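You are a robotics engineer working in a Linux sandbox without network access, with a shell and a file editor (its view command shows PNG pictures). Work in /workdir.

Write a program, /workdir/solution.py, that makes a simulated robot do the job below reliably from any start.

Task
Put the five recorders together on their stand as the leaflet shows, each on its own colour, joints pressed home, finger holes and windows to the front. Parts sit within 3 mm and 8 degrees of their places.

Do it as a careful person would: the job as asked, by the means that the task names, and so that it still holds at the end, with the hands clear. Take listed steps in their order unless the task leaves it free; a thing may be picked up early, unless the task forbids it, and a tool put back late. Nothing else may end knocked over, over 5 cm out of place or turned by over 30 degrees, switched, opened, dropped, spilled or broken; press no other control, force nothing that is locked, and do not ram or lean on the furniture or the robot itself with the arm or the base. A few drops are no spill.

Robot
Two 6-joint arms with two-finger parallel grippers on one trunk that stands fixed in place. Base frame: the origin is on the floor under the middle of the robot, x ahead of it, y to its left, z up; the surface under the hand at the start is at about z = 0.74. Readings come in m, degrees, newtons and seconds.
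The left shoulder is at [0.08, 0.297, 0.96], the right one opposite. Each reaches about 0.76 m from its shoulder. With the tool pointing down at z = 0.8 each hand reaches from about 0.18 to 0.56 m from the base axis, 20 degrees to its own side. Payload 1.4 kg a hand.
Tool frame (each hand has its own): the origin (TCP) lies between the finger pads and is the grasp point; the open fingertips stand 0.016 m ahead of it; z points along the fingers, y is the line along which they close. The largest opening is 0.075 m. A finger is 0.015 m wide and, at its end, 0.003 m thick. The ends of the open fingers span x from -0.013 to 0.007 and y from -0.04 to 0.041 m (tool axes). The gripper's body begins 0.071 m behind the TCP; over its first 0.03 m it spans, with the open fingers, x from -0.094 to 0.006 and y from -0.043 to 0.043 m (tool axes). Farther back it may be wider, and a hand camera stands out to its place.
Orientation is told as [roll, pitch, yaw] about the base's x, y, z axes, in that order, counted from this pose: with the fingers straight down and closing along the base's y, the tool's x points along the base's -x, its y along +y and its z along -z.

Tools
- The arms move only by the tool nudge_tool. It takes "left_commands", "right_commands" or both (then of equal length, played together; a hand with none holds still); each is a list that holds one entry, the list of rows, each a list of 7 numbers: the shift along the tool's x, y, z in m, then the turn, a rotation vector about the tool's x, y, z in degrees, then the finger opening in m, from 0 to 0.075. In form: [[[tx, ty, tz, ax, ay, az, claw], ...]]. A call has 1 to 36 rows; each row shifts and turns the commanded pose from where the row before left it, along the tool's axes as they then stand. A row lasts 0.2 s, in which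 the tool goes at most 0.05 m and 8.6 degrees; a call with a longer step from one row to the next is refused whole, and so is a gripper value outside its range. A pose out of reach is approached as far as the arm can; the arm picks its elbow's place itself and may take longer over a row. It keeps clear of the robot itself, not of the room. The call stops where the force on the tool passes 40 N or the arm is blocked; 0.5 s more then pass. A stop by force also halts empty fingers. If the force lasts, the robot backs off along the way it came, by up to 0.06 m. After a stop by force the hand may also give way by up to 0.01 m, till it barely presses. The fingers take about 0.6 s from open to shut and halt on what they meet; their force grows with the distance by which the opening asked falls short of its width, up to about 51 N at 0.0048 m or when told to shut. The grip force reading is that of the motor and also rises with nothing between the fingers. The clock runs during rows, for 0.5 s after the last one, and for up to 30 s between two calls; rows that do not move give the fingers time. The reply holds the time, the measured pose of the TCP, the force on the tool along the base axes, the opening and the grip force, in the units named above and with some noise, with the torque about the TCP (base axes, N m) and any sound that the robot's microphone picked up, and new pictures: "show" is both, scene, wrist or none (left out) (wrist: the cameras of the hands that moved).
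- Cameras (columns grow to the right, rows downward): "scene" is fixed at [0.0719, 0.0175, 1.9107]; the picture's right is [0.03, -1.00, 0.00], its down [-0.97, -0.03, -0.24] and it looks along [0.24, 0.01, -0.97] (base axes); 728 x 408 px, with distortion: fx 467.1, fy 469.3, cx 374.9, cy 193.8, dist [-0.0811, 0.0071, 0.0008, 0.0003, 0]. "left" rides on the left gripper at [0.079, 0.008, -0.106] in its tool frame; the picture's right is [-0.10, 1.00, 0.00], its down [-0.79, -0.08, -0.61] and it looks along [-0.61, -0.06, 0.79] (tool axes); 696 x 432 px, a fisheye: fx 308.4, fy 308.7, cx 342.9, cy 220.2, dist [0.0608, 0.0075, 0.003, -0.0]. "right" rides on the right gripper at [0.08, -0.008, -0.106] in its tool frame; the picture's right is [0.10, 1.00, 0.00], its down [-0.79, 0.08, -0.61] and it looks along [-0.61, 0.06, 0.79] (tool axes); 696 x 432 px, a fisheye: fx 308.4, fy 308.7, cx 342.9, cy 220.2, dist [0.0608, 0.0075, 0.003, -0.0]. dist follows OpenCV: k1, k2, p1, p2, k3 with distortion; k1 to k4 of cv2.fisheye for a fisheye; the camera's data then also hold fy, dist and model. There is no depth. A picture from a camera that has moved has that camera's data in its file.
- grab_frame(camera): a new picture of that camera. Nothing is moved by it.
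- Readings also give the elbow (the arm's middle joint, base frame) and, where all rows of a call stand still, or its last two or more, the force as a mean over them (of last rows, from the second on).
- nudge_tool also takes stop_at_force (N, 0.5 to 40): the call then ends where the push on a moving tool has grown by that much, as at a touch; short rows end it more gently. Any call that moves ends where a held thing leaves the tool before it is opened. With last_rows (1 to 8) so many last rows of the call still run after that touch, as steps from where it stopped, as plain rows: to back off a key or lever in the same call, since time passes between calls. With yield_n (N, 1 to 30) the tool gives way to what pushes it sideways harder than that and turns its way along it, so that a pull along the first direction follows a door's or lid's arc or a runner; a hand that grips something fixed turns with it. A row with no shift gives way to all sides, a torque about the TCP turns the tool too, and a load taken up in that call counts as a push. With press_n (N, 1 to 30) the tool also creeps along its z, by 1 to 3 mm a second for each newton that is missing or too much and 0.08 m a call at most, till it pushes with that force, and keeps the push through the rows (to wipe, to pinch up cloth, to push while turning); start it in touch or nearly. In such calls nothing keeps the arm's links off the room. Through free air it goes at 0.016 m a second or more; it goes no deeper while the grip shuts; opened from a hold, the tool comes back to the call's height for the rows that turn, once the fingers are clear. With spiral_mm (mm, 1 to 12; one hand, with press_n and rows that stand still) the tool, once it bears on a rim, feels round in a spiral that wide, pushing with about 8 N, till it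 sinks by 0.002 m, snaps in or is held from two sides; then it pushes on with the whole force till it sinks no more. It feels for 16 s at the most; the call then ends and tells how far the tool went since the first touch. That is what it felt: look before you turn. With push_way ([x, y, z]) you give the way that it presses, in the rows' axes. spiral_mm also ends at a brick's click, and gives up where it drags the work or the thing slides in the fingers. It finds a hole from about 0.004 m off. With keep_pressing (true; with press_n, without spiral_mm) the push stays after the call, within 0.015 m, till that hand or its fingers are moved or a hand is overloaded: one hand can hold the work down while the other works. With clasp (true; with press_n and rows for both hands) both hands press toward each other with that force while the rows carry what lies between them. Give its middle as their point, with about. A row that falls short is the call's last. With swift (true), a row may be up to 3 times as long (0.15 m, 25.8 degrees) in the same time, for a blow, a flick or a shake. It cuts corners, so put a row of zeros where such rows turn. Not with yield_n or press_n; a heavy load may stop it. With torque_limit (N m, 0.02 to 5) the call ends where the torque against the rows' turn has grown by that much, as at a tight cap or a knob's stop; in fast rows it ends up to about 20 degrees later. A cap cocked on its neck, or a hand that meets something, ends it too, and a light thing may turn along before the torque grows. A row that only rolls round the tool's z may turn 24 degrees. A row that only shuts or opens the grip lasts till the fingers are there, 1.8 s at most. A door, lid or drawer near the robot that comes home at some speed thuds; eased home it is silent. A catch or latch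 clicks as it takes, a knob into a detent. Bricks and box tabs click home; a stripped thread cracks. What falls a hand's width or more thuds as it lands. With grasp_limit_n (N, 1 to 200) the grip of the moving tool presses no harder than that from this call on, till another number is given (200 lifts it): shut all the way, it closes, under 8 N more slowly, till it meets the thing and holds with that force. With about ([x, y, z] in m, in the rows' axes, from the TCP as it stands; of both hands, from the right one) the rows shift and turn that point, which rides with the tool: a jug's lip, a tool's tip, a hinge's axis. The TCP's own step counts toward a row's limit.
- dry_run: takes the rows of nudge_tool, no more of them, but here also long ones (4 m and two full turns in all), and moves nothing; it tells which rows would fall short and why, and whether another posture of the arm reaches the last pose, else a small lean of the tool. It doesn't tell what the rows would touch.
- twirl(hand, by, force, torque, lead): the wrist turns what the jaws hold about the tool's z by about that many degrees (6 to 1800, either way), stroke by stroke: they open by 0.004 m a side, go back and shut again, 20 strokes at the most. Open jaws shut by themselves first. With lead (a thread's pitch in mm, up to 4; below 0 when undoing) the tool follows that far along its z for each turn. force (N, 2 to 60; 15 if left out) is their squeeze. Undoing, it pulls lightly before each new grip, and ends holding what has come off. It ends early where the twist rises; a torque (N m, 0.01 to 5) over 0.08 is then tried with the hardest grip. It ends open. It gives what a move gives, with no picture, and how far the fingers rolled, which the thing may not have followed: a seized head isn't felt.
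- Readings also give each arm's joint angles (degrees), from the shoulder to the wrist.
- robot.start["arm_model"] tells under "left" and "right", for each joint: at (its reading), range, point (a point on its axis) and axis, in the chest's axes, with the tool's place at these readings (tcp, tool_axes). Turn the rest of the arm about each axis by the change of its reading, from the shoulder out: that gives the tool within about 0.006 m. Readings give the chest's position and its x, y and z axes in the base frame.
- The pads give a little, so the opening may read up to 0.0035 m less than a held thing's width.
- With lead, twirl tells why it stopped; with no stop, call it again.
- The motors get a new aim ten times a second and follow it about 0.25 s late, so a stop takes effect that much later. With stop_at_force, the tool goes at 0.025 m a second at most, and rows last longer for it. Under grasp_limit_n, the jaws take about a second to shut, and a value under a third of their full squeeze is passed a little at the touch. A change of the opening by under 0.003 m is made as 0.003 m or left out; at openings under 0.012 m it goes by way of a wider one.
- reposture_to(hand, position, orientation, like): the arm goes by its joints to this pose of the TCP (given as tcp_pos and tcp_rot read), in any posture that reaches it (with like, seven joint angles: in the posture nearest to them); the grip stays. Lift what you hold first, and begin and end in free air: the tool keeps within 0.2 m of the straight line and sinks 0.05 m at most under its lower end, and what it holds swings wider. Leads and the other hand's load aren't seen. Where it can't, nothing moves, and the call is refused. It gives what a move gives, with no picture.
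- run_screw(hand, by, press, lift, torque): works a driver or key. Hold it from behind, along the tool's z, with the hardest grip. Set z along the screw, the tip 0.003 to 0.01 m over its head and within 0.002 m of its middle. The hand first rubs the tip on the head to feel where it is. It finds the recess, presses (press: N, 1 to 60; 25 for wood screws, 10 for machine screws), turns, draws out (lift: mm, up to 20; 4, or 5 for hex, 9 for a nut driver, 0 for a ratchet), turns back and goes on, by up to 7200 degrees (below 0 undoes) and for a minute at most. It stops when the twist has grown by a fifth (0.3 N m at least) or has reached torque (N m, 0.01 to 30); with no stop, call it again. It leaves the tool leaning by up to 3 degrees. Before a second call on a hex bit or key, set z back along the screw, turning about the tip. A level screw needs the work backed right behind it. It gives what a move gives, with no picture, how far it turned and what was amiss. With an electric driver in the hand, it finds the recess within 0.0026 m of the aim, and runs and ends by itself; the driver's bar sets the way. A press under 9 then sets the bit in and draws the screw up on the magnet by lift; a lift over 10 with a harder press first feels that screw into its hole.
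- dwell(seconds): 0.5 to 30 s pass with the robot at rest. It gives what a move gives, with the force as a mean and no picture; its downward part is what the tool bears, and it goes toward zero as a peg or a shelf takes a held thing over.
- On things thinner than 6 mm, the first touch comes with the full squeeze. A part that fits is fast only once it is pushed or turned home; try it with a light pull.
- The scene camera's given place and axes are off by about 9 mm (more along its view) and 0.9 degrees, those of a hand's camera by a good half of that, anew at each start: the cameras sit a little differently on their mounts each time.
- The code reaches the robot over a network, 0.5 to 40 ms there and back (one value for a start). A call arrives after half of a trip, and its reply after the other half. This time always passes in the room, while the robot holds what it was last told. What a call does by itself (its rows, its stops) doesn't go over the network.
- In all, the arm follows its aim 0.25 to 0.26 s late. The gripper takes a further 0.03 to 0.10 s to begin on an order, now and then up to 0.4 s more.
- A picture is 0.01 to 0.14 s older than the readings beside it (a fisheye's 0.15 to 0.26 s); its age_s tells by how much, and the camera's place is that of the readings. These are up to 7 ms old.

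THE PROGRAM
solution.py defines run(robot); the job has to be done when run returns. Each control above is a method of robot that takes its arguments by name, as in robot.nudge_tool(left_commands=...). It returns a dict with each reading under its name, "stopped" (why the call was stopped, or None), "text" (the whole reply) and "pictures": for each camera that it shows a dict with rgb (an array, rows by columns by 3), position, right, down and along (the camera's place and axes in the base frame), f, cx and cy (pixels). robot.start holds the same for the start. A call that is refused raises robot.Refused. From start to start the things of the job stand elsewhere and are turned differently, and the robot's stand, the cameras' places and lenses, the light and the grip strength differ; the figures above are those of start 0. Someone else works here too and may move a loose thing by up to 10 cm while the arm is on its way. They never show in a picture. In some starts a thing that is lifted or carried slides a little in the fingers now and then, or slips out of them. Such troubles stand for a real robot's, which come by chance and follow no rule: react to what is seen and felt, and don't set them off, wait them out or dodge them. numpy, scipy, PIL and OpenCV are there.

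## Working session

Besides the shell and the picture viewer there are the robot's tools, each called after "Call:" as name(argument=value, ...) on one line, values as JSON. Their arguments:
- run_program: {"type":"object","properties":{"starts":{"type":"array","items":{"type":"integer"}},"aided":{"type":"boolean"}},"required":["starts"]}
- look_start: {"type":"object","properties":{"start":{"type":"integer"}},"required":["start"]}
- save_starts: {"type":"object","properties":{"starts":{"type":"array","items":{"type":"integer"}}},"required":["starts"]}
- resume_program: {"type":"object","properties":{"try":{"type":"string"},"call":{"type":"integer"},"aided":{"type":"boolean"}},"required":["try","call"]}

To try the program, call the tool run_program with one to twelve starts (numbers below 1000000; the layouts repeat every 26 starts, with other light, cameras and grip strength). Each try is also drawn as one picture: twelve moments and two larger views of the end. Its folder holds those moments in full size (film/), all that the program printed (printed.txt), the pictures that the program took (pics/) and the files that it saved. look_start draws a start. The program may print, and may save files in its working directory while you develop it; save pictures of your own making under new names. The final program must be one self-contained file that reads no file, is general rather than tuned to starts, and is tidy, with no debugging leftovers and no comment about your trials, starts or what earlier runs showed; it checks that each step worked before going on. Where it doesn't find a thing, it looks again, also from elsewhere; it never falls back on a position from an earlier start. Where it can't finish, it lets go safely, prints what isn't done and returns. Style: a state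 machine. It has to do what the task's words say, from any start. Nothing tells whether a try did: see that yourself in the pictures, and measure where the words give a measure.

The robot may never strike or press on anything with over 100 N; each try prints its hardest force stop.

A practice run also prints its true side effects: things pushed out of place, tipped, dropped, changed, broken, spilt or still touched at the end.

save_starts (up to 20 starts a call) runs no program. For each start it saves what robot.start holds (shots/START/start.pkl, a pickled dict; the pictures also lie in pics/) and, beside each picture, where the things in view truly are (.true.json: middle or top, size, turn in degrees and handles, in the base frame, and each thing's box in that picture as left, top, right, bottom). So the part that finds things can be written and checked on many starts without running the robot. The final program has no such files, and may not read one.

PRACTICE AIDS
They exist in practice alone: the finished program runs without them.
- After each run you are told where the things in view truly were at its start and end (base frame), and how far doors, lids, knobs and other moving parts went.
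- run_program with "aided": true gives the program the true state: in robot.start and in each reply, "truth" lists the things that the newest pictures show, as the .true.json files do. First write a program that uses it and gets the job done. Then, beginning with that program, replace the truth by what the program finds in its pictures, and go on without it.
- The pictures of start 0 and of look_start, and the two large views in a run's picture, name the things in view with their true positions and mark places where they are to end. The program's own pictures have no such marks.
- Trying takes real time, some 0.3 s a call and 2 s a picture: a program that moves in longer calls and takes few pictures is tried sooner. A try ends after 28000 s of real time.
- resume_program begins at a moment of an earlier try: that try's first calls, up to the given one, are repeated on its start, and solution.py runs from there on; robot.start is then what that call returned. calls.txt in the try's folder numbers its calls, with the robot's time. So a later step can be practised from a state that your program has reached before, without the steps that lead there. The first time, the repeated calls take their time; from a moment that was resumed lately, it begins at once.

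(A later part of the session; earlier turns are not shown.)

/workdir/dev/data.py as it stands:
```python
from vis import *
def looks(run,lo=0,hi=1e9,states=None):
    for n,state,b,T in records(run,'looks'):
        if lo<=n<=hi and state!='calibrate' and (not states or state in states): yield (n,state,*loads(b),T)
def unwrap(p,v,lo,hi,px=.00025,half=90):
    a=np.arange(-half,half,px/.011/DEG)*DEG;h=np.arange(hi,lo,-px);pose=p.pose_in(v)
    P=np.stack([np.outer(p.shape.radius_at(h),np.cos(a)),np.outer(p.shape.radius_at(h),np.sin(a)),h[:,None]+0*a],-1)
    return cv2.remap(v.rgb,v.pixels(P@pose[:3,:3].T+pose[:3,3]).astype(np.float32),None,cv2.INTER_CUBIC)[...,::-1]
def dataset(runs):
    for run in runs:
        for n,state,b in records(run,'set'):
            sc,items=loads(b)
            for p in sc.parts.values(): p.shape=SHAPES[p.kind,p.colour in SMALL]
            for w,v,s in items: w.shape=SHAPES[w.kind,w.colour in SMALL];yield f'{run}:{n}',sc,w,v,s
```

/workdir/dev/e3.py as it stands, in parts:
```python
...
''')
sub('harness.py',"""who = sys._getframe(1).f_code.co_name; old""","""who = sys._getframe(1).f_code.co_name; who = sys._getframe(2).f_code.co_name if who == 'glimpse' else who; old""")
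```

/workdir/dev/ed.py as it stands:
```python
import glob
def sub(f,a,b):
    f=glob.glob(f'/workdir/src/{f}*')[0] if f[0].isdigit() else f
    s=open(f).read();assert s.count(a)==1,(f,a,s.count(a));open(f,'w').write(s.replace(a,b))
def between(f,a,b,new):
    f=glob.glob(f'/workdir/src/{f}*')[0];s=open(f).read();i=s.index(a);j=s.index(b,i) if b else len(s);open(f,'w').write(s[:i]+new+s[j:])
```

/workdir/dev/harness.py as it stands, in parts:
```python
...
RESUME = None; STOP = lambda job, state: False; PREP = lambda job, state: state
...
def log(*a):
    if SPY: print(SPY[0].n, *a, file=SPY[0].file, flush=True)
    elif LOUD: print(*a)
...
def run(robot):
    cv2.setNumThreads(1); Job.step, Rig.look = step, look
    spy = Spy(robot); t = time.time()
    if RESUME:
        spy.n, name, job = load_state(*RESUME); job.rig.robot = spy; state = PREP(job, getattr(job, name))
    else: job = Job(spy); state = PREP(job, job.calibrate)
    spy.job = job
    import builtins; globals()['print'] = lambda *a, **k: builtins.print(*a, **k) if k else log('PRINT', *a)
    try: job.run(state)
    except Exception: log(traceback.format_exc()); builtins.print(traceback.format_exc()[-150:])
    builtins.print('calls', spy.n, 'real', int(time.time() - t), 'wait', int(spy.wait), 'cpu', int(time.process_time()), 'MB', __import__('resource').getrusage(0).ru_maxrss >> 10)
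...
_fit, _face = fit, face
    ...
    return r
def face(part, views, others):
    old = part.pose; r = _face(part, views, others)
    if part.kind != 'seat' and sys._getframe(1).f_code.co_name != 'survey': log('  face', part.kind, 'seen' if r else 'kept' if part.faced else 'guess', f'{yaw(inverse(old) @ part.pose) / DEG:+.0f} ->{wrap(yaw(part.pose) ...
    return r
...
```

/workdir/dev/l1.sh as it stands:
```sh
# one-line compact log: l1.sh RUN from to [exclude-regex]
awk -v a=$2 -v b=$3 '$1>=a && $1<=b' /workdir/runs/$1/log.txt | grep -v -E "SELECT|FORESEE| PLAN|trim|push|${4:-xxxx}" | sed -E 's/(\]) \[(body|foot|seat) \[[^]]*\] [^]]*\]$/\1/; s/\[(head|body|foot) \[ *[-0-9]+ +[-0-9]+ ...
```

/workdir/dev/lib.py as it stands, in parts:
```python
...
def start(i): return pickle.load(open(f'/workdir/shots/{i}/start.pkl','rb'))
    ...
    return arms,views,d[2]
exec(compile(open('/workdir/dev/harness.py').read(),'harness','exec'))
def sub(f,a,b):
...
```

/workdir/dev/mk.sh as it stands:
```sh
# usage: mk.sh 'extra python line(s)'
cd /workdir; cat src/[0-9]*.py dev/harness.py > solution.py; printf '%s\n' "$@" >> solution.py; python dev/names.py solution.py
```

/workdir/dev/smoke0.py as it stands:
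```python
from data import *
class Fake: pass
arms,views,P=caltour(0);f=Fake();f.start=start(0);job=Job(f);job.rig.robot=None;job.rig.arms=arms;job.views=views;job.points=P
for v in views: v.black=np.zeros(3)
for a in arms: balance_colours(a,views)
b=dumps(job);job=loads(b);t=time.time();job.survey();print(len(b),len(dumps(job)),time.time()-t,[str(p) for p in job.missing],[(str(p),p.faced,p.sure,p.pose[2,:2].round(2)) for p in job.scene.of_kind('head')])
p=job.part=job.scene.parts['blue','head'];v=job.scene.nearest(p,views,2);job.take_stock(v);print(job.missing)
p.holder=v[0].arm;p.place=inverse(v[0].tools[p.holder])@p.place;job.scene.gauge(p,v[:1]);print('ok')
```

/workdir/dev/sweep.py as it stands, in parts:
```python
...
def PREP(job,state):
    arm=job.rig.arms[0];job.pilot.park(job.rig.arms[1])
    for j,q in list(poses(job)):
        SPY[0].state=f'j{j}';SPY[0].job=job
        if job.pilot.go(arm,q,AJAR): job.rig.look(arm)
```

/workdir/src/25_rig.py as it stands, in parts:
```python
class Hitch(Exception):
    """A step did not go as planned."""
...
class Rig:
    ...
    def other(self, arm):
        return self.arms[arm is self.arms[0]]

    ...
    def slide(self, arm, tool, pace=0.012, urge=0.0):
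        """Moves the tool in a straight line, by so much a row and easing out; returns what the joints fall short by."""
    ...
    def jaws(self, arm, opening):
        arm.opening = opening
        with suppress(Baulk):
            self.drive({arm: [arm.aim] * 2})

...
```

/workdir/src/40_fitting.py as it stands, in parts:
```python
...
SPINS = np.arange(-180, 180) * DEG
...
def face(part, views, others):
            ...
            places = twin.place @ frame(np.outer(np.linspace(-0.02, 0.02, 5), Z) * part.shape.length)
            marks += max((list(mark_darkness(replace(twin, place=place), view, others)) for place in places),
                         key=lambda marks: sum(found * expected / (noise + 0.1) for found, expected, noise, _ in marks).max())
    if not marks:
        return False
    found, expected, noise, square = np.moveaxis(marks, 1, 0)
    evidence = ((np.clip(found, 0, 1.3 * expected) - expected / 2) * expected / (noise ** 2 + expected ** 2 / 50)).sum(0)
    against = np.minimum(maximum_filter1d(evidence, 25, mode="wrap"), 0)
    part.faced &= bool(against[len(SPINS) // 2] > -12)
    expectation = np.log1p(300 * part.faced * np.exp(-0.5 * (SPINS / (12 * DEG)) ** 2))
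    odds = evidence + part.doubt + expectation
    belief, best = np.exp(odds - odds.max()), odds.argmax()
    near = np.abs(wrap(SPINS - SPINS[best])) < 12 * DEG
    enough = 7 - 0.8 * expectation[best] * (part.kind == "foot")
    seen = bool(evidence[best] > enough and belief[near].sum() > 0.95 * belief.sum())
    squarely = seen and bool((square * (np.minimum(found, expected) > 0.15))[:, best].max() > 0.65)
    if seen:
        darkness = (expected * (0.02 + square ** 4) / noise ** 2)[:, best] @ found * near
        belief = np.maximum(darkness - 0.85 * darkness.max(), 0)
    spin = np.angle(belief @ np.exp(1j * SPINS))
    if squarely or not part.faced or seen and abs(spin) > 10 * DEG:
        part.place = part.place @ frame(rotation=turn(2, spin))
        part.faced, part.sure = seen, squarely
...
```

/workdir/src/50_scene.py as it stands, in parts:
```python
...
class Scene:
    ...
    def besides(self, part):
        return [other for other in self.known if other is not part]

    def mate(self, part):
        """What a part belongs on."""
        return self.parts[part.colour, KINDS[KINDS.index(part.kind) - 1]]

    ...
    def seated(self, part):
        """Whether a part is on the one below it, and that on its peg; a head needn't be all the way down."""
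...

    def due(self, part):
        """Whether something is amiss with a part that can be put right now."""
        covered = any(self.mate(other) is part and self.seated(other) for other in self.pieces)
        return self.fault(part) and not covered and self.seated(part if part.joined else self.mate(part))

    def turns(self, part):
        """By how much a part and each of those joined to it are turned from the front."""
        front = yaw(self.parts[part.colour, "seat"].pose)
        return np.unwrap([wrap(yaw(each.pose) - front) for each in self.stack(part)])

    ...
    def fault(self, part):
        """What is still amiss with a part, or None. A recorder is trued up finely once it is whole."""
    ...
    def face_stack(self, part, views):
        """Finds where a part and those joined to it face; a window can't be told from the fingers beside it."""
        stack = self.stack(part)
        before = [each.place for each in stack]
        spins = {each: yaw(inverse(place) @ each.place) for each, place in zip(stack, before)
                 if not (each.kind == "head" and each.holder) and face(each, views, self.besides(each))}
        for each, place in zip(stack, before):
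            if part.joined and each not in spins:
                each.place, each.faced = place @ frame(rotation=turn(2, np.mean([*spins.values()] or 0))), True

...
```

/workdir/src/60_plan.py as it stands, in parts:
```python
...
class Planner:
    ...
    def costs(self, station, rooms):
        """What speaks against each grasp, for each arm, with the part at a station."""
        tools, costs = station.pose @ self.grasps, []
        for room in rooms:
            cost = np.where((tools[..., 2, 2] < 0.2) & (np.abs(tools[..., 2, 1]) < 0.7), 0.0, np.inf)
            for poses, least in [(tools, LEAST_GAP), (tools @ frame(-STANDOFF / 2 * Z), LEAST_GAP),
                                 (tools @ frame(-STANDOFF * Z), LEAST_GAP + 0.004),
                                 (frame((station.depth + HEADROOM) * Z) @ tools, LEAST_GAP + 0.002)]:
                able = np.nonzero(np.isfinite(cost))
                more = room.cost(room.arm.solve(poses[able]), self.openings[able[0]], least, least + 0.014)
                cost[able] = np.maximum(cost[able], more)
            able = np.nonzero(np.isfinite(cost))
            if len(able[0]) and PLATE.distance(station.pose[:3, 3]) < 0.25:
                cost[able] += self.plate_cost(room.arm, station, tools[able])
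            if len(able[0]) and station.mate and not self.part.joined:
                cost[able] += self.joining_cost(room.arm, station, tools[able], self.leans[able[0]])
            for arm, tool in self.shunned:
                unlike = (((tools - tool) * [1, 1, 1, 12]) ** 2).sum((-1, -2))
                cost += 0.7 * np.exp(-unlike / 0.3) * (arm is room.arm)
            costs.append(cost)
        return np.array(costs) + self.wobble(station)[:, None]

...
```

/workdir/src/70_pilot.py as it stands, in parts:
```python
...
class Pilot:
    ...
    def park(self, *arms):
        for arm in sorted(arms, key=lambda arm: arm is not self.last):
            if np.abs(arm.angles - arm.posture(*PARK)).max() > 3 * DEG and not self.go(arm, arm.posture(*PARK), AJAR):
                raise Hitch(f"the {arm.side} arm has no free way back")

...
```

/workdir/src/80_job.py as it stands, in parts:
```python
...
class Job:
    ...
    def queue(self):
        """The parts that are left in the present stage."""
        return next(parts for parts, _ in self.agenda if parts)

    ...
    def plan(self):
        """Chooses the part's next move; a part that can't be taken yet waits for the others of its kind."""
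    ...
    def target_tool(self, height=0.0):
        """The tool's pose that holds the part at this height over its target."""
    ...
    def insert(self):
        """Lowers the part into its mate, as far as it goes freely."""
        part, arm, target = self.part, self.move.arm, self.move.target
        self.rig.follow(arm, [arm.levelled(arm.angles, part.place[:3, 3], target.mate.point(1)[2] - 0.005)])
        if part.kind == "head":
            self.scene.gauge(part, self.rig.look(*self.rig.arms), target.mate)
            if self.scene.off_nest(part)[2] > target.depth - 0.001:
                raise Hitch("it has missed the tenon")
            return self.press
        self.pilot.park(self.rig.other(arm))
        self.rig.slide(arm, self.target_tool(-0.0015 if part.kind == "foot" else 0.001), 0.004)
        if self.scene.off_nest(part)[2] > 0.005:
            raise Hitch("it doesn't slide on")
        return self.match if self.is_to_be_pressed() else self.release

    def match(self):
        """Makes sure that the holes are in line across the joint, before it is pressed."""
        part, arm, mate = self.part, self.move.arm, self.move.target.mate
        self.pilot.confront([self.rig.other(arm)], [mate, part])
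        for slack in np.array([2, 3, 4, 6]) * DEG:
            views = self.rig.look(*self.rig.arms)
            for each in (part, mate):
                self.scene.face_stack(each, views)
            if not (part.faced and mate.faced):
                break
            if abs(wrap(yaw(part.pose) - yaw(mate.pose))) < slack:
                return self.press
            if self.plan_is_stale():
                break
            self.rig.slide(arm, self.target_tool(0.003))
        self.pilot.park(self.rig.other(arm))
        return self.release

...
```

```bash
cd /workdir/dev && cat > e6.py <<'EOF'
from ed import *
sub('40','''def face(part, views, others):
    """Turns a part's axes so that x points where its holes or window are; tells whether they were seen squarely."""
''','''def face(part, views, others, faintly=False):
    """Turns a part's axes so that x points where its holes or window are; tells whether they were seen squarely.

    With faintly, a faint sight of them will do if it is where they are expected.
    """
''')
sub('40','''    enough = 7 - 0.8 * expectation[best] * (part.kind == "foot")
    seen = bool(evidence[best] > enough and''','''    seen = bool(evidence[best] + 0.8 * faintly * expectation[best] > 7 and''')
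sub('40','against[len(SPINS) // 2] > -12','against[len(SPINS) // 2] > -5')
sub('50','face(each, views, self.besides(each))}','face(each, views, self.besides(each), not part.joined)}')
between('50','    def due(','    def turns(','''    def cover(self, part):
        """The part that sits on this one, or None."""
        return next((other for other in self.pieces if self.mate(other) is part and self.seated(other)), None)

    def due(self, part):
        """Whether something is amiss with a part that can be put right now."""
        free = not (self.cover(part) and self.cover(part).joined)
        return self.fault(part) and free and self.seated(part if part.joined else self.mate(part))

''')
sub('60','''and not self.part.joined:
            for stations, enough''','''and not self.part.joined and not self.scene.cover(self.part):
            for stations, enough''')
sub('80','''        self.pilot.park(self.rig.other(arm))
        self.rig.slide(arm, self.target_tool(-0.0015''','''        self.pilot.park(self.rig.other(arm))
        target.mate.sure = False                                  # the rubbing may spin it
        self.rig.slide(arm, self.target_tool(-0.0015''')
sub('80','''            if not (part.faced and mate.faced):
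                break
            if abs''','''            if not mate.sure:
                mate.faced = False
                self.queue.insert(0, mate)
            if not (part.faced and mate.faced):
                break
            if abs''')
sub('harness.py','''def face(part, views, others):
    old = part.pose; r = _face(part, views, others)''','''def face(part, views, others, *a):
    old = part.pose; r = _face(part, views, others, *a)''')
EOF
python e6.py; grep -n "def match" -A24 ../src/80_job.py; grep -n "INSERT green body\|MATCH green body" ../runs/033_start3/log.txt | cut -c1-60
```

```text
271:    def match(self):
272-        """Makes sure that the holes are in line across the joint, before it is pressed."""
273-        part, arm, mate = self.part, self.move.arm, self.move.target.mate
274-        self.pilot.confront([self.rig.other(arm)], [mate, part])
275-        for slack in np.array([2, 3, 4, 6]) * DEG:
276-            views = self.rig.look(*self.rig.arms)
277-            for each in (part, mate):
278-                self.scene.face_stack(each, views)
279-            if not mate.sure:
280-                mate.faced = False
281-                self.queue.insert(0, mate)
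282-            if not (part.faced and mate.faced):
283-                break
284-            if abs(wrap(yaw(part.pose) - yaw(mate.pose))) < slack:
285-                return self.press
286-            if self.plan_is_stale():
287-                break
288-            self.rig.slide(arm, self.target_tool(0.003))
289-        self.pilot.park(self.rig.other(arm))
290-        return self.release
291-
292-    def press(self):
293-        """Presses harder step by step, holding the part in line, till the joint snaps home."""
294-        arm, tool, aside = self.move.arm, self.target_tool(), np.zeros(3)
295-        self.pilot.park(self.rig.other(arm))
507:414 INSERT green body [body [ 452 -147  885] y-1 t0] [fo
508:417 MATCH green body [body [ 451 -148  867] y-1 t1] [foo
```

```bash
cd /workdir && grep -h "reply" runs/0[23]*/log.txt | grep -v "'snap')\]$" | sed 's/^[0-9]* *reply //; s/[0-9.-]\+/N/g' | cut -c1-150 | sort | uniq -c | sort -rn | head -20; grep -c LOCATE runs/03[13]*/log.txt | tr '\n' ' '; sh dev/l1.sh 033_start16 503 520 'face'; echo; sh dev/l1.sh 033_start16 183 240 'face|gauge' | cut -c1-900
```

```text
    614 [('stops so far', 'N, the hardest at N N')]
    333 [('hardest press of base, trunk or arm so far', 'N N'), ('stops so far', N)]
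     97 [('stops so far', N)]
     27 [('right hand out of reach, approached as far as the arm can', 'row N (row N: the arm would meet the other arm; short by N m and N degrees)')]
     11 [('left hand out of reach, approached as far as the arm can', 'row N (row N: the arm would meet the other arm; short by N m and N degrees)')]
     11 [('left hand out of reach, approached as far as the arm can', "row N (row N: the arm would meet the robot's body; short by N m and N degrees)")]
      7 [('heard', 'snap'), ('stops so far', 'N, the hardest at N N')]
      5 [('right hand out of reach, approached as far as the arm can', "row N (row N: the arm would meet the robot's body; short by N m and N degrees)")]
      5 [('heard', 'thud')]
      3 [('the left forearm leant on something, up to N N', '')]
      2 [('the left forearm leant on something, up to N N', ''), ('hardest press of base, trunk or arm so far', 'N N'), ('stops so far', N)]
      2 [('heard', 'snap'), ('stops so far', N)]
      1 [('the left forearm leant on something, up to N N', ''), ('hardest press of base, trunk or arm so far', 'N N')]
      1 [('stopped', 'stopped in row N (right hand): the force on the tool passed its limit at N N (the readings are from after the stop); the commanded pose 
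      1 [('stopped', 'stopped in row N (right hand): the arm was blocked; the commanded pose is now the measured one'), ('stops so far', N), ('stopped in row 
      1 [('stopped', 'stopped in row N (left hand): the held thing left the tool; the commanded pose is now the measured one'), ('heard', 'thud'), ('stopped i
      1 [('stopped', 'stopped in row N (left hand): the arm was blocked; the commanded pose is now the measured one'), ('the left forearm leant on something, 
      1 [('right hand out of reach, approached as far as the arm can', 'row N (row N: the arm is stretched; short by N m and N degrees)')]
      1 [('right hand out of reach, approached as far as the arm can', "row N (row N: the arm can't take that pose from this posture; short by N m and N degre
      1 [('left hand out of reach, approached as far as the arm can', "row N (row N: the arm can't take that pose from this posture; short by N m and N degree
runs/031_start12/log.txt:1 runs/031_start13/log.txt:0 runs/031_start16/log.txt:3 runs/031_start18/log.txt:0 runs/031_start21/log.txt:15 runs/031_start22/log.txt:0 runs/031_start24/log.txt:30 runs/031_start7/log.txt:0 runs/033_start16/log.txt:1 runs/033_start21/log.txt:0 runs/033_start23/log.txt:0 runs/033_start24/log.txt:0 runs/033_start3/log.txt:0 runs/033_start4/log.txt:0 runs/033_start6/log.txt:0 runs/033_start8/log.txt:1 503 sight head 0.47 d[-2.3 -0.9 2.5] r0.2; plan R-90/0.55l c5.8 2.0s; APPROACH [y-165 t89];506 sight head 0.14 d[-1.5 0.1 0.3] r0.9; sight head 0.18 d[-9.4 0.3 2.3] r6.9; gone cream head 0.14 d[-1.5 0.1 0.3] r0.9; gone cream head 0.18 d[-9.4 0.3 2.3] r6.9; LOCATE [y-70 t89];516 sight head 0.18 d[-2.2 -1.1 -0.7] r2.8; sight head 0.19 d[-2.5 -2.3 0] r5.7; sight head 0.00 d[0 0 0.] r0.0; sight head 0.00 d[0 0 0.] r0.0; plan R-65/0.56t c4.2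 1.2s; APPROACH [y-70 t89];519 sight head 0.47 d[1.6 -3.1 -0.6] r0.2; GRASP [y-70 t89];

183 ALIGN [y37 t1] ;227 PRINT align (green foot): it doesn't come into line; RECOVER [y37 t1];228 plan R34/0.89s c1.7 0.1s; TRANSPORT [y37 t1];230 ALIGN [y148 t3] ;238 INSERT [y148 t1] ;
```

```bash
cd /workdir && grep -n "thud\|left the tool" runs/0[23]*/log.txt | cut -c1-110; sh dev/l1.sh 033_start16 183 240 'face|gauge|xx' | cut -c1-300; awk '$1>=183 && $1<=238 && /trim|gauge/' runs/033_start16/log.txt | cut -c1-100 | awk 'NR%3==1 || /trim/' | head -24
```

```text
runs/021_start2/log.txt:896:720   reply [('heard', 'thud')]
runs/021_start2/log.txt:1944:1554   reply [('heard', 'thud')]
runs/021_start2/log.txt:2566:1849   reply [('heard', 'thud'), ('hardest press of base, trunk or arm so far', '
runs/021_start5/log.txt:871:680   reply [('heard', 'thud')]
runs/021_start5/log.txt:1580:1403   reply [('heard', 'thud, thud, thud')]
runs/021_start5/log.txt:1762:1523   reply [('heard', 'thud')]
runs/021_start8/log.txt:770:576   reply [('heard', 'thud')]
runs/021_start8/log.txt:1188:880   reply [('heard', 'thud, thud')]
runs/027_start6/log.txt:333:277   reply [('stopped', 'stopped in row 14 (left hand): the held thing left the t
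runs/027_start6/log.txt:334:278 PRINT transport (green head): stopped in row 14 (left hand): the held thing le
183 ALIGN [y37 t1] ;227 PRINT align (green foot): it doesn't come into line; RECOVER [y37 t1];228 plan R34/0.89s c1.7 0.1s; TRANSPORT [y37 t1];230 ALIGN [y148 t3] ;238 INSERT [y148 t1] ;
185   gauge foot 0.42 d[0.3 0.4 0.8] r0.3 seat 0.50 d[ 2.2 -0.8 -1. ] r0.2
191   trim [-0.7 -0. ] h 9.4
192   gauge foot 0.44 d[ 1.5 -1.7 -2.3] r2.9 seat 0.53 d[-0.1  0.3  0.1] r0.3
195   trim [ 0.3 -0.2] h 6.7
196   gauge foot 0.43 d[ 0.  -0.1 -0.5] r1.0 seat 0.41 d[ 0.3 -0.1 -0.1] r0.1
207   trim [-2.5 -1.3] h 11.6
208   gauge foot 0.39 d[ 0.4 -0.6 -0.3] r0.6 seat 0.51 d[-0.2  0.3 -0.3] r0.3
213   trim [-0.1 -0.5] h 10.7
214   gauge foot 0.42 d[-0.   0.8  0.2] r0.8 seat 0.49 d[-0.  -0.8  0.3] r0.3
224   trim [-0.9  1. ] h 9.5
225   gauge foot 0.40 d[ 0.5 -0.7 -0.1] r0.4 seat 0.43 d[ 0.1  1.4 -0.1] r0.2
227   trim [ 0.  -0.2] h 8.5
233   gauge foot 0.49 d[-1.3 -2.8  1. ] r2.3 seat 0.53 d[-2.5 -2.3  0.5] r0.1
235   trim [ 0.2 -0.6] h 10.4
236   gauge foot 0.49 d[-0.3 -0.6  0.3] r0.6 seat 0.45 d[-0.6  0.1  0.5] r0.2
237   trim [ 0.3 -0.6] h 10.7
238   gauge foot 0.49 d[ 0.1 -0.   0. ] r0.1 seat 0.47 d[-0.1  0.1  0.2] r0.2
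```

```bash
cd /workdir && grep -l "leant\|hardest press" runs/0[23]*/log.txt | tr '\n' ' '; cat >> dev/harness.py <<'EOF'
def let_fall(plan):
    """plan: {(part name, state name)}: the harness opens the fingers there once, to practise the recovery."""
    for name in {s for _, s in plan}:
        def wrapped(job, f=getattr(Job, name), name=name):
            if (str(job.part), name) in plan and job.part.holder:
                plan.remove((str(job.part), name)); log('PRINT let fall', job.part, name)
                job.rig.jaws(job.move.arm, .05); job.rig.jaws(job.move.arm, 0.); raise Hitch('the held thing left the tool')
            return f(job)
        wrapped.__name__ = name; setattr(Job, name, wrapped)
EOF
python - <<'EOF'
import sys;sys.path.insert(0,'/workdir/dev')
from ed import *
sub('/workdir/dev/harness.py','    if RESUME:\n','    if RESUME and robot.start["clock"] > 1:\n')
sub('/workdir/dev/harness.py','state = PREP(job, getattr(job, name))','state = getattr(job, name)')
EOF
sh dev/mk.sh 'RESUME=("033_start3",414)' "STOP=lambda job,s: SPY[0].n>700 or (SPY[0].start['clock']>1 and s=='approach' and job.part.kind=='head')" "PREP=by_colour('blue','red')" "let_fall({('blue foot','align'),('blue body','transport'),('blue head','align'),('red foot','transport'),('red body','align'),('red head','set_down')})"; cd dev; python smoke0.py | tail -1; python mock.py 3
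```

```text
runs/021_start2/log.txt runs/021_start5/log.txt ok
3 moves 22 calls 300 t22 reh:R90/0.27lR60/0.55tL30/0.38! brh:L-90/0.55lL65/0.56tL45/0.55!
```

Call:
resume_program(try="033_start3", call=414, aided=true)

```text
start 3: the program ran to its end; ended at 1018 s after 18 calls; force stops 0; side effects: none; picture: runs/034_start3/film.png
truly, at the start (base frame, m): red recorder foot middle [0.429, 0.344, 0.765], turned 152.0 degrees; cream recorder foot middle [0.56, -0.092, 0.773], turned -28.0 degrees; brown recorder foot middle [0.336, -0.391, 0.773], turned 23.0 degrees; blue recorder foot middle [0.26, 0.343, 0.773], turned -3.0 degrees; green recorder foot middle [0.321, -0.109, 0.765], turned 147.0 degrees; red recorder body middle [0.419, -0.286, 0.817], turned -68.0 degrees; red recorder head middle [0.326, 0.017, 0.753], turned 146.0 degrees; cream recorder body middle [0.483, -0.243, 0.835], turned -105.0 degrees; cream recorder head middle [0.545, 0.021, 0.755], turned 82.0 degrees; brown recorder body middle [0.505, -0.371, 0.835], turned -60.0 degrees; brown recorder head middle [0.542, 0.235, 0.755], turned 86.0 degrees; blue recorder body middle [0.494, -0.307, 0.835], turned -90.0 degrees; blue recorder head middle [0.373, 0.456, 0.755], turned -58.0 degrees; green recorder body middle [0.431, -0.351, 0.817], turned -52.0 degrees; green recorder head middle [0.29, 0.187, 0.753], turned -128.0 degrees; drying board middle [0.459, -0.313, 0.762], turned -80.0 degrees
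truly, at the end (base frame, m): red recorder foot middle [0.45, 0.147, 0.789], turned -88.0 degrees; cream recorder foot middle [0.45, 0.074, 0.797], turned -94.0 degrees; brown recorder foot middle [0.45, -0.001, 0.797], turned -90.0 degrees; blue recorder foot middle [0.45, -0.074, 0.797], turned -90.0 degrees; green recorder foot middle [0.45, -0.149, 0.789], turned -95.0 degrees; red recorder body middle [0.45, 0.147, 0.866], turned -90.0 degrees; red recorder head middle [0.326, 0.017, 0.753], turned 146.0 degrees; cream recorder body middle [0.45, 0.074, 0.896], turned -96.0 degrees; cream recorder head middle [0.262, -0.219, 0.801], turned -97.0 degrees; brown recorder body middle [0.45, -0.001, 0.896], turned -90.0 degrees; brown recorder head middle [0.542, 0.235, 0.755], turned 86.0 degrees; blue recorder body middle [0.45, -0.074, 0.896], turned -89.0 degrees; blue recorder head middle [0.373, 0.456, 0.755], turned -58.0 degrees; green recorder body middle [0.45, -0.149, 0.866], turned -95.0 degrees; green recorder head middle [0.29, 0.187, 0.753], turned -128.0 degrees; recorder stand middle [0.45, 0.0, 0.773], turned -90.0 degrees
calls 432 real 105 wait 102 cpu 3 MB 179
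```

Call:
run_program(starts=[0,1,2,5,7,13], aided=true)

```text
start 0: the program ran to its end; ended at 1135 s after 457 calls; force stops 0; side effects: none; picture: runs/035_start0/film.png
truly, at the start (base frame, m): red recorder foot middle [0.559, 0.145, 0.765], turned -79.0 degrees; cream recorder foot middle [0.329, -0.451, 0.773], turned 69.0 degrees; brown recorder foot middle [0.582, -0.168, 0.773], turned 125.0 degrees; blue recorder foot middle [0.235, 0.277, 0.773], turned 35.0 degrees; green recorder foot middle [0.248, -0.316, 0.765], turned -128.0 degrees; red recorder body middle [0.376, -0.283, 0.817], turned -46.0 degrees; red recorder head middle [0.258, 0.206, 0.753], turned 20.0 degrees; cream recorder body middle [0.419, -0.218, 0.835], turned -83.0 degrees; cream recorder head middle [0.46, 0.338, 0.755], turned 111.0 degrees; brown recorder body middle [0.487, -0.329, 0.835], turned -38.0 degrees; brown recorder head middle [0.317, 0.098, 0.755], turned 82.0 degrees; blue recorder body middle [0.453, -0.274, 0.835], turned -68.0 degrees; blue recorder head middle [0.504, 0.53, 0.755], turned 74.0 degrees; green recorder body middle [0.411, -0.339, 0.817], turned -30.0 degrees; green recorder head middle [0.309, 0.391, 0.753], turned -79.0 degrees; drying board middle [0.423, -0.292, 0.762], turned -58.0 degrees
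truly, at the end (base frame, m): red recorder foot middle [0.433, 0.159, 0.776], turned 10.0 degrees; cream recorder foot middle [0.329, -0.451, 0.773], turned 69.0 degrees; brown recorder foot middle [0.582, -0.168, 0.773], turned 125.0 degrees; blue recorder foot middle [0.45, -0.025, 0.797], turned -90.0 degrees; green recorder foot middle [0.248, -0.316, 0.765], turned -128.0 degrees; red recorder body middle [0.278, -0.14, 0.75], turned -8.0 degrees; red recorder head middle [0.258, 0.206, 0.753], turned 20.0 degrees; cream recorder body middle [0.419, -0.218, 0.835], turned -83.0 degrees; cream recorder head middle [0.46, 0.338, 0.755], turned 111.0 degrees; brown recorder body middle [0.487, -0.329, 0.835], turned -38.0 degrees; brown recorder head middle [0.317, 0.098, 0.755], turned 82.0 degrees; blue recorder body middle [0.45, -0.025, 0.896], turned -91.0 degrees; blue recorder head middle [0.45, -0.025, 1.019], turned -89.0 degrees; green recorder body middle [0.411, -0.338, 0.817], turned -30.0 degrees; green recorder head middle [0.309, 0.391, 0.753], turned -79.0 degrees; drying board middle [0.423, -0.292, 0.762], turned -58.0 degrees
calls 457 real 1386 wait 1241 cpu 77 MB 362

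start 1: the program ran to its end; ended at 368 s after 144 calls; force stops 0; side effects: recorder blue middle is still touched; picture: runs/035_start1/film.png
truly, at the start (base frame, m): red recorder foot middle [0.356, 0.115, 0.765], turned -21.0 degrees; cream recorder foot middle [0.334, -0.017, 0.773], turned -27.0 degrees; brown recorder foot middle [0.327, -0.278, 0.773], turned -156.0 degrees; blue recorder foot middle [0.661, 0.348, 0.773], turned 21.0 degrees; green recorder foot middle [0.673, -0.341, 0.765], turned 173.0 degrees; red recorder body middle [0.423, -0.27, 0.817], turned -94.0 degrees; red recorder head middle [0.317, 0.224, 0.753], turned 140.0 degrees; cream recorder body middle [0.499, -0.258, 0.835], turned -131.0 degrees; cream recorder head middle [0.318, 0.471, 0.755], turned 107.0 degrees; brown recorder body middle [0.463, -0.383, 0.835], turned -86.0 degrees; brown recorder head middle [0.291, 0.092, 0.755], turned 96.0 degrees; blue recorder body middle [0.481, -0.321, 0.835], turned -116.0 degrees; blue recorder head middle [0.531, 0.262, 0.755], turned -166.0 degrees; green recorder body middle [0.405, -0.333, 0.817], turned -78.0 degrees; green recorder head middle [0.429, 0.39, 0.753], turned -35.0 degrees; drying board middle [0.447, -0.311, 0.762], turned -106.0 degrees
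truly, at the end (base frame, m): red recorder foot middle [0.356, 0.115, 0.765], turned -21.0 degrees; cream recorder foot middle [0.333, -0.014, 0.773], turned -27.0 degrees; brown recorder foot middle [0.349, -0.226, 0.754], turned 125.0 degrees; blue recorder foot middle [0.45, -0.074, 0.797], turned -81.0 degrees; green recorder foot middle [0.673, -0.341, 0.765], turned 173.0 degrees; red recorder body middle [0.423, -0.27, 0.817], turned -94.0 degrees; red recorder head middle [0.317, 0.224, 0.753], turned 140.0 degrees; cream recorder body middle [0.499, -0.258, 0.835], turned -131.0 degrees; cream recorder head middle [0.318, 0.471, 0.755], turned 107.0 degrees; brown recorder body middle [0.463, -0.383, 0.835], turned -86.0 degrees; brown recorder head middle [0.291, 0.092, 0.755], turned 96.0 degrees; blue recorder body middle [0.394, -0.296, 0.792], turned -106.0 degrees; blue recorder head middle [0.531, 0.262, 0.755], turned -166.0 degrees; green recorder body middle [0.405, -0.333, 0.817], turned -77.0 degrees; green recorder head middle [0.429, 0.39, 0.753], turned -35.0 degrees; drying board middle [0.447, -0.311, 0.762], turned -106.0 degrees
calls 144 real 467 wait 295 cpu 110 MB 407

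start 2: the program ran to its end; ended at 721 s after 285 calls; force stops 0; side effects: none; picture: runs/035_start2/film.png
truly, at the start (base frame, m): red recorder foot middle [0.378, 0.267, 0.765], turned 65.0 degrees; cream recorder foot middle [0.406, -0.1, 0.773], turned 129.0 degrees; brown recorder foot middle [0.341, -0.223, 0.773], turned -65.0 degrees; blue recorder foot middle [0.421, 0.514, 0.773], turned 52.0 degrees; green recorder foot middle [0.358, -0.328, 0.765], turned 58.0 degrees; red recorder body middle [0.558, -0.319, 0.817], turned -86.0 degrees; red recorder head middle [0.41, 0.374, 0.753], turned 153.0 degrees; cream recorder body middle [0.632, -0.297, 0.835], turned -123.0 degrees; cream recorder head middle [0.509, 0.269, 0.755], turned 145.0 degrees; brown recorder body middle [0.614, -0.425, 0.835], turned -78.0 degrees; brown recorder head middle [0.343, 0.045, 0.755], turned 149.0 degrees; blue recorder body middle [0.623, -0.361, 0.835], turned -108.0 degrees; blue recorder head middle [0.33, 0.251, 0.755], turned 83.0 degrees; green recorder body middle [0.549, -0.384, 0.817], turned -70.0 degrees; green recorder head middle [0.375, 0.148, 0.753], turned -156.0 degrees; recorder stand middle [0.5, 0.0, 0.773], turned -90.0 degrees
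truly, at the end (base frame, m): red recorder foot middle [0.359, 0.521, 0.752], turned 126.0 degrees; cream recorder foot middle [0.406, -0.1, 0.773], turned 129.0 degrees; brown recorder foot middle [0.341, -0.223, 0.773], turned -65.0 degrees; green recorder foot middle [0.358, -0.328, 0.765], turned 58.0 degrees; red recorder body middle [0.531, -0.261, 0.817], turned -80.0 degrees; red recorder head middle [0.41, 0.374, 0.753], turned 153.0 degrees; cream recorder body middle [0.605, -0.237, 0.835], turned -133.0 degrees; cream recorder head middle [0.509, 0.269, 0.755], turned 145.0 degrees; brown recorder body middle [0.588, -0.367, 0.835], turned -145.0 degrees; brown recorder head middle [0.343, 0.045, 0.755], turned 149.0 degrees; blue recorder body middle [0.498, -0.07, 0.896], turned -85.0 degrees; blue recorder head middle [0.498, -0.07, 1.019], turned -87.0 degrees; green recorder body middle [0.523, -0.325, 0.817], turned -169.0 degrees; green recorder head middle [0.375, 0.148, 0.753], turned -156.0 degrees
calls 285 real 826 wait 707 cpu 59 MB 367

start 5: the program ran to its end; ended at 1393 s after 567 calls; force stops 0; side effects: none; picture: runs/035_start5/film.png
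truly, at the start (base frame, m): red recorder foot middle [0.582, 0.446, 0.765], turned -75.0 degrees; cream recorder foot middle [0.665, -0.27, 0.773], turned 71.0 degrees; brown recorder foot middle [0.386, -0.458, 0.773], turned -74.0 degrees; blue recorder foot middle [0.403, 0.479, 0.773], turned 13.0 degrees; green recorder foot middle [0.284, -0.263, 0.765], turned 35.0 degrees; red recorder body middle [0.488, -0.249, 0.817], turned -91.0 degrees; red recorder head middle [0.371, 0.124, 0.753], turned -156.0 degrees; cream recorder body middle [0.564, -0.234, 0.835], turned -128.0 degrees; cream recorder head middle [0.606, 0.34, 0.755], turned -120.0 degrees; brown recorder body middle [0.533, -0.361, 0.835], turned -83.0 degrees; brown recorder head middle [0.491, 0.536, 0.755], turned -94.0 degrees; blue recorder body middle [0.548, -0.297, 0.835], turned -113.0 degrees; blue recorder head middle [0.487, 0.332, 0.755], turned 120.0 degrees; green recorder body middle [0.473, -0.313, 0.817], turned -75.0 degrees; green recorder head middle [0.321, 0.204, 0.753], turned -41.0 degrees; drying board middle [0.514, -0.289, 0.762], turned -103.0 degrees
truly, at the end (base frame, m): red recorder foot middle [0.501, 0.198, 0.789], turned -90.0 degrees; cream recorder foot middle [0.665, -0.27, 0.773], turned 71.0 degrees; brown recorder foot middle [0.386, -0.458, 0.773], turned -74.0 degrees; blue recorder foot middle [0.501, -0.024, 0.797], turned -90.0 degrees; green recorder foot middle [0.284, -0.263, 0.765], turned 35.0 degrees; red recorder body middle [0.501, 0.198, 0.866], turned -88.0 degrees; red recorder head middle [0.502, 0.197, 0.961], turned -87.0 degrees; cream recorder body middle [0.564, -0.233, 0.835], turned -129.0 degrees; cream recorder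 head middle [0.606, 0.34, 0.755], turned -120.0 degrees; brown recorder body middle [0.533, -0.359, 0.835], turned -84.0 degrees; brown recorder head middle [0.491, 0.536, 0.755], turned -94.0 degrees; blue recorder body middle [0.501, -0.024, 0.896], turned -90.0 degrees; blue recorder head middle [0.501, -0.024, 1.019], turned -88.0 degrees; green recorder body middle [0.473, -0.311, 0.817], turned -72.0 degrees; green recorder head middle [0.321, 0.204, 0.753], turned -41.0 degrees
calls 567 real 1777 wait 1616 cpu 101 MB 281

start 7: the program ran to its end; ended at 1531 s after 683 calls; force stops 0; side effects: none; picture: runs/035_start7/film.png
truly, at the start (base frame, m): red recorder foot middle [0.564, 0.185, 0.765], turned -167.0 degrees; cream recorder foot middle [0.319, -0.384, 0.773], turned -87.0 degrees; brown recorder foot middle [0.413, -0.197, 0.773], turned -101.0 degrees; blue recorder foot middle [0.587, 0.269, 0.773], turned -102.0 degrees; green recorder foot middle [0.345, -0.092, 0.765], turned 153.0 degrees; red recorder body middle [0.576, -0.329, 0.817], turned -77.0 degrees; red recorder head middle [0.395, 0.144, 0.753], turned 138.0 degrees; cream recorder body middle [0.646, -0.297, 0.835], turned -114.0 degrees; cream recorder head middle [0.403, -0.002, 0.755], turned 95.0 degrees; brown recorder body middle [0.647, -0.427, 0.835], turned -69.0 degrees; brown recorder head middle [0.33, 0.441, 0.755], turned -55.0 degrees; blue recorder body middle [0.646, -0.362, 0.835], turned -99.0 degrees; blue recorder head middle [0.489, 0.419, 0.755], turned -79.0 degrees; green recorder body middle [0.577, -0.395, 0.817], turned -61.0 degrees; green recorder head middle [0.361, 0.246, 0.753], turned -27.0 degrees; drying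 board middle [0.611, -0.362, 0.762], turned -89.0 degrees
truly, at the end (base frame, m): red recorder foot middle [0.5, 0.097, 0.789], turned -87.0 degrees; cream recorder foot middle [0.319, -0.384, 0.773], turned -87.0 degrees; brown recorder foot middle [0.413, -0.197, 0.773], turned -101.0 degrees; blue recorder foot middle [0.499, -0.124, 0.797], turned -89.0 degrees; green recorder foot middle [0.345, -0.092, 0.765], turned 153.0 degrees; red recorder body middle [0.5, 0.097, 0.866], turned -86.0 degrees; red recorder head middle [0.5, 0.097, 0.961], turned -91.0 degrees; cream recorder body middle [0.646, -0.297, 0.835], turned -114.0 degrees; cream recorder head middle [0.403, -0.002, 0.755], turned 95.0 degrees; brown recorder body middle [0.647, -0.426, 0.835], turned -69.0 degrees; brown recorder head middle [0.33, 0.441, 0.755], turned -55.0 degrees; blue recorder body middle [0.499, -0.124, 0.896], turned -90.0 degrees; blue recorder head middle [0.499, -0.124, 1.019], turned -88.0 degrees; green recorder body middle [0.577, -0.395, 0.817], turned -61.0 degrees; green recorder head middle [0.361, 0.246, 0.753], turned -27.0 degrees
calls 683 real 1936 wait 1790 cpu 82 MB 273

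start 13: the program ran to its end; ended at 763 s after 297 calls; force stops 0; side effects: none; picture: runs/035_start13/film.png
truly, at the start (base frame, m): red recorder foot middle [0.247, 0.442, 0.765], turned -104.0 degrees; cream recorder foot middle [0.267, 0.032, 0.773], turned 114.0 degrees; brown recorder foot middle [0.284, -0.102, 0.773], turned -99.0 degrees; blue recorder foot middle [0.625, 0.541, 0.773], turned 27.0 degrees; green recorder foot middle [0.434, -0.382, 0.765], turned 96.0 degrees; red recorder body middle [0.453, -0.213, 0.817], turned -68.0 degrees; red recorder head middle [0.319, 0.162, 0.753], turned -89.0 degrees; cream recorder body middle [0.517, -0.17, 0.835], turned -105.0 degrees; cream recorder head middle [0.436, 0.419, 0.755], turned -163.0 degrees; brown recorder body middle [0.539, -0.298, 0.835], turned -60.0 degrees; brown recorder head middle [0.272, 0.333, 0.755], turned -49.0 degrees; blue recorder body middle [0.528, -0.234, 0.835], turned -90.0 degrees; blue recorder head middle [0.409, 0.336, 0.755], turned -152.0 degrees; green recorder body middle [0.465, -0.278, 0.817], turned -52.0 degrees; green recorder head middle [0.489, 0.345, 0.753], turned 30.0 degrees; drying board middle [0.493, -0.24, 0.762], turned -80.0 degrees
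truly, at the end (base frame, m): red recorder foot middle [0.37, 0.537, 0.765], turned 2.0 degrees; cream recorder foot middle [0.267, 0.032, 0.773], turned 114.0 degrees; brown recorder foot middle [0.284, -0.102, 0.773], turned -99.0 degrees; blue recorder foot middle [0.451, 0.026, 0.797], turned -88.0 degrees; green recorder foot middle [0.434, -0.382, 0.765], turned 96.0 degrees; red recorder body middle [0.453, -0.213, 0.817], turned -68.0 degrees; red recorder head middle [0.319, 0.162, 0.753], turned -89.0 degrees; cream recorder body middle [0.517, -0.17, 0.835], turned -105.0 degrees; cream recorder head middle [0.436, 0.419, 0.755], turned -163.0 degrees; brown recorder body middle [0.539, -0.298, 0.835], turned -60.0 degrees; brown recorder head middle [0.272, 0.333, 0.755], turned -49.0 degrees; blue recorder body middle [0.451, 0.026, 0.896], turned -89.0 degrees; blue recorder head middle [0.451, 0.026, 1.019], turned -89.0 degrees; green recorder body middle [0.465, -0.278, 0.817], turned -52.0 degrees; green recorder head middle [0.489, 0.345, 0.753], turned 30.0 degrees
calls 297 real 892 wait 756 cpu 69 MB 285
```

```bash
cd /workdir && rm -rf runs/03[45]*/pics; python dev/sm.py 035 | cut -c1-110 | grep -v "held thing left\|thud" | awk '/^==/{printf "\n"} {sub(/^ +/,"");printf "%s; ", $0}' | cut -c1-1300
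```

```text
== 035_start0 ['457', 'PRINT'] blf44 blb67 blh118 ref194 reb290; 52 let fall blue foot align; 57 LOCATE blf; 74 let fall blue body transport; 79 LOCATE blb; 160 let fall blue head align; 201 let fall red foot transport; 206 LOCATE ref; 302 let fall red body align; 338 align (red body): it isn't seen in the fingers as it should be; 373 align (red body): it isn't seen in the fingers as it should be; 379 align (red body): it isn't seen in the fingers as it should be; 384 align (red body): it isn't seen in the fingers as it should be; 389 align (red body): it isn't seen in the fingers as it should be; 398 LOCATE reb; 418 align (red body): it isn't seen in the fingers as it should be; 439 align (red body): it isn't seen in the fingers as it should be; 447 LOCATE reb; end re X,X,X | cr X,X,X | br X,X,X | bl 0,-1,1 | gr X,X,X; 
== 035_start1 ['144', 'PRINT'] blf44 blb115; 53 let fall blue foot align; 58 LOCATE blf; 122 let fall blue body transport; 127 LOCATE blb; 144 transport (blue body): there is no free way there; 144 transport (blue body): there is no free way there; 144 transport (blue body): there is no free way there; 144 transport (blue body): there is no free way there; 144 transport (blue body): there is no free way there; 144 transport (blue body): there is no free way there; 144 transport (blue body): there is no free way there; 144 transport (blue body): there is no free way there; 144 transport (blue body): there is no free way there; 144 transport (blue body): there is no free way there; 144 transport (blue body): there is no free way there; 144 transport (blue body): there is no free way there; 144 transport (blue body): there is no free way there; 144 transport (blue body): there is no free way there; 144 transport (blue body): there is no free way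 there; 144 transport (blue body): there is no free way there; end re X,X,X | cr X,X,X | br X,X,X | bl 9,X,X | gr X,X,X; 
== 035_start2 ['285', 'PRINT'] blf44 blb69 blh139 ref217; 54 let fall blue foot align; 59 LOCATE blf; 76 let fall blue body transport; 81 LOCATE blb; 165 let fall blue head align; 171 align (blue head): it isn't seen in the fingers as it should be; 225 let fall red foot transport; 230 align (red foot): it isn't seen in the fingers as it should be; 235 align (red foot): it isn't seen in the fingers as it should be; 240 align (red foot): it isn't seen in the fingers as it should be; 247 align (red foot): it isn't seen in the fingers as it should be; 253 align (red foot): it isn't seen in the fingers as it should be; 258 align (red foot): it isn't seen in the fingers as it should be; 263 align (red foot): it isn't seen in the fingers as it should be; 267 set_down (red foot): it isn't seen in the fingers as it should be; 269 set_down (red foot): it isn't seen in the fingers as it should be; 275 LOCATE ref; 285 Not done: the red body is not in its place; end re X,X,X | cr X,X,X | br X,X,X | bl 4,5,3 | gr X,X,X; 
== 035_start5 ['567', 'PRINT'] blf44 blb69 blh141 ref205 reb297 reh489; 54 let fall blue foot align; 59 LOCATE blf; 76 let fall blue body transport; 81 LOCATE blb; 98 transport (blue body): there is no free way there; 168 let fall blue head align; 208 LOCATE ref; 225 let fall red foot transport; 232 LOCATE ref; 305 let fall red body align; 352 align (red body): it isn't seen in the fingers as it should be; 394 align (red body): it isn't seen in the fingers as it should be; 399 align (red body): it isn't seen in the fingers as it should be; 404 align (red body): it isn't seen in the fingers as it should be; 441 insert (red body): it doesn't slide on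; end re 0,2,3 | cr X,X,X | br X,X,X | bl 0,0,2 | gr X,X,X; 
== 035_start7 ['683', 'PRINT'] blf44 blb69 blh159 ref251 reb279 reh603; 54 let fall blue foot align; 59 LOCATE blf; 76 let fall blue body transport; 81 LOCATE blb; 206 let fall blue head align; 236 press (blue head): stopped in row 4 (left hand): the arm was blocked; the commanded pose is now the m; 261 let fall red foot transport; 288 let fall red body align; 301 align (red body): it isn't seen in the fingers as it should be; 306 align (red body): it isn't seen in the fingers as it should be; 382 align (red body): it doesn't come into line; 457 align (red body): it doesn't come into line; 520 align (red body): it isn't seen in the fingers as it should be; 529 LOCATE reb; 603 release (red body): out of reach; 603 approach (red body): there is no free way there; 611 let fall red head set_down; end re 3,4,-1 | cr X,X,X | br X,X,X | bl 1,0,2 | gr X,X,X; 
== 035_start13 ['297', 'PRINT'] blf44 blb70 blh157 ref233; 55 let fall blue foot align; 60 LOCATE blf; 77 let fall blue body transport; 82 LOCATE blb; 99 transport (blue body): there is no free way there; 99 transport (blue body): there is no free way there; 196 let fall blue head align; 240 let fall red foot transport; 245 align (red foot): it isn't seen in the fingers as it should be; 250 align (red foot): it isn't seen in the fingers as it should be; 255 align (red foot): it isn't seen in the fingers as it should be; 260 align (red foot): it isn't seen in the fingers as it should be; 266 align (red foot): it isn't seen in the fingers as it should be; 271 align (red foot): it isn't seen in the fingers as it should be; 276 align (red foot): it isn't seen in the fingers as it should be; 281 align (red foot): it isn't seen in the fingers as it should be; 297 Not done: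 the red body is not in its place; 297 Not done: the cream body is not in its place; end re X,X,X | cr X,X,X | br X,X,X | bl 2,1,1 | gr X,X,X; 
```

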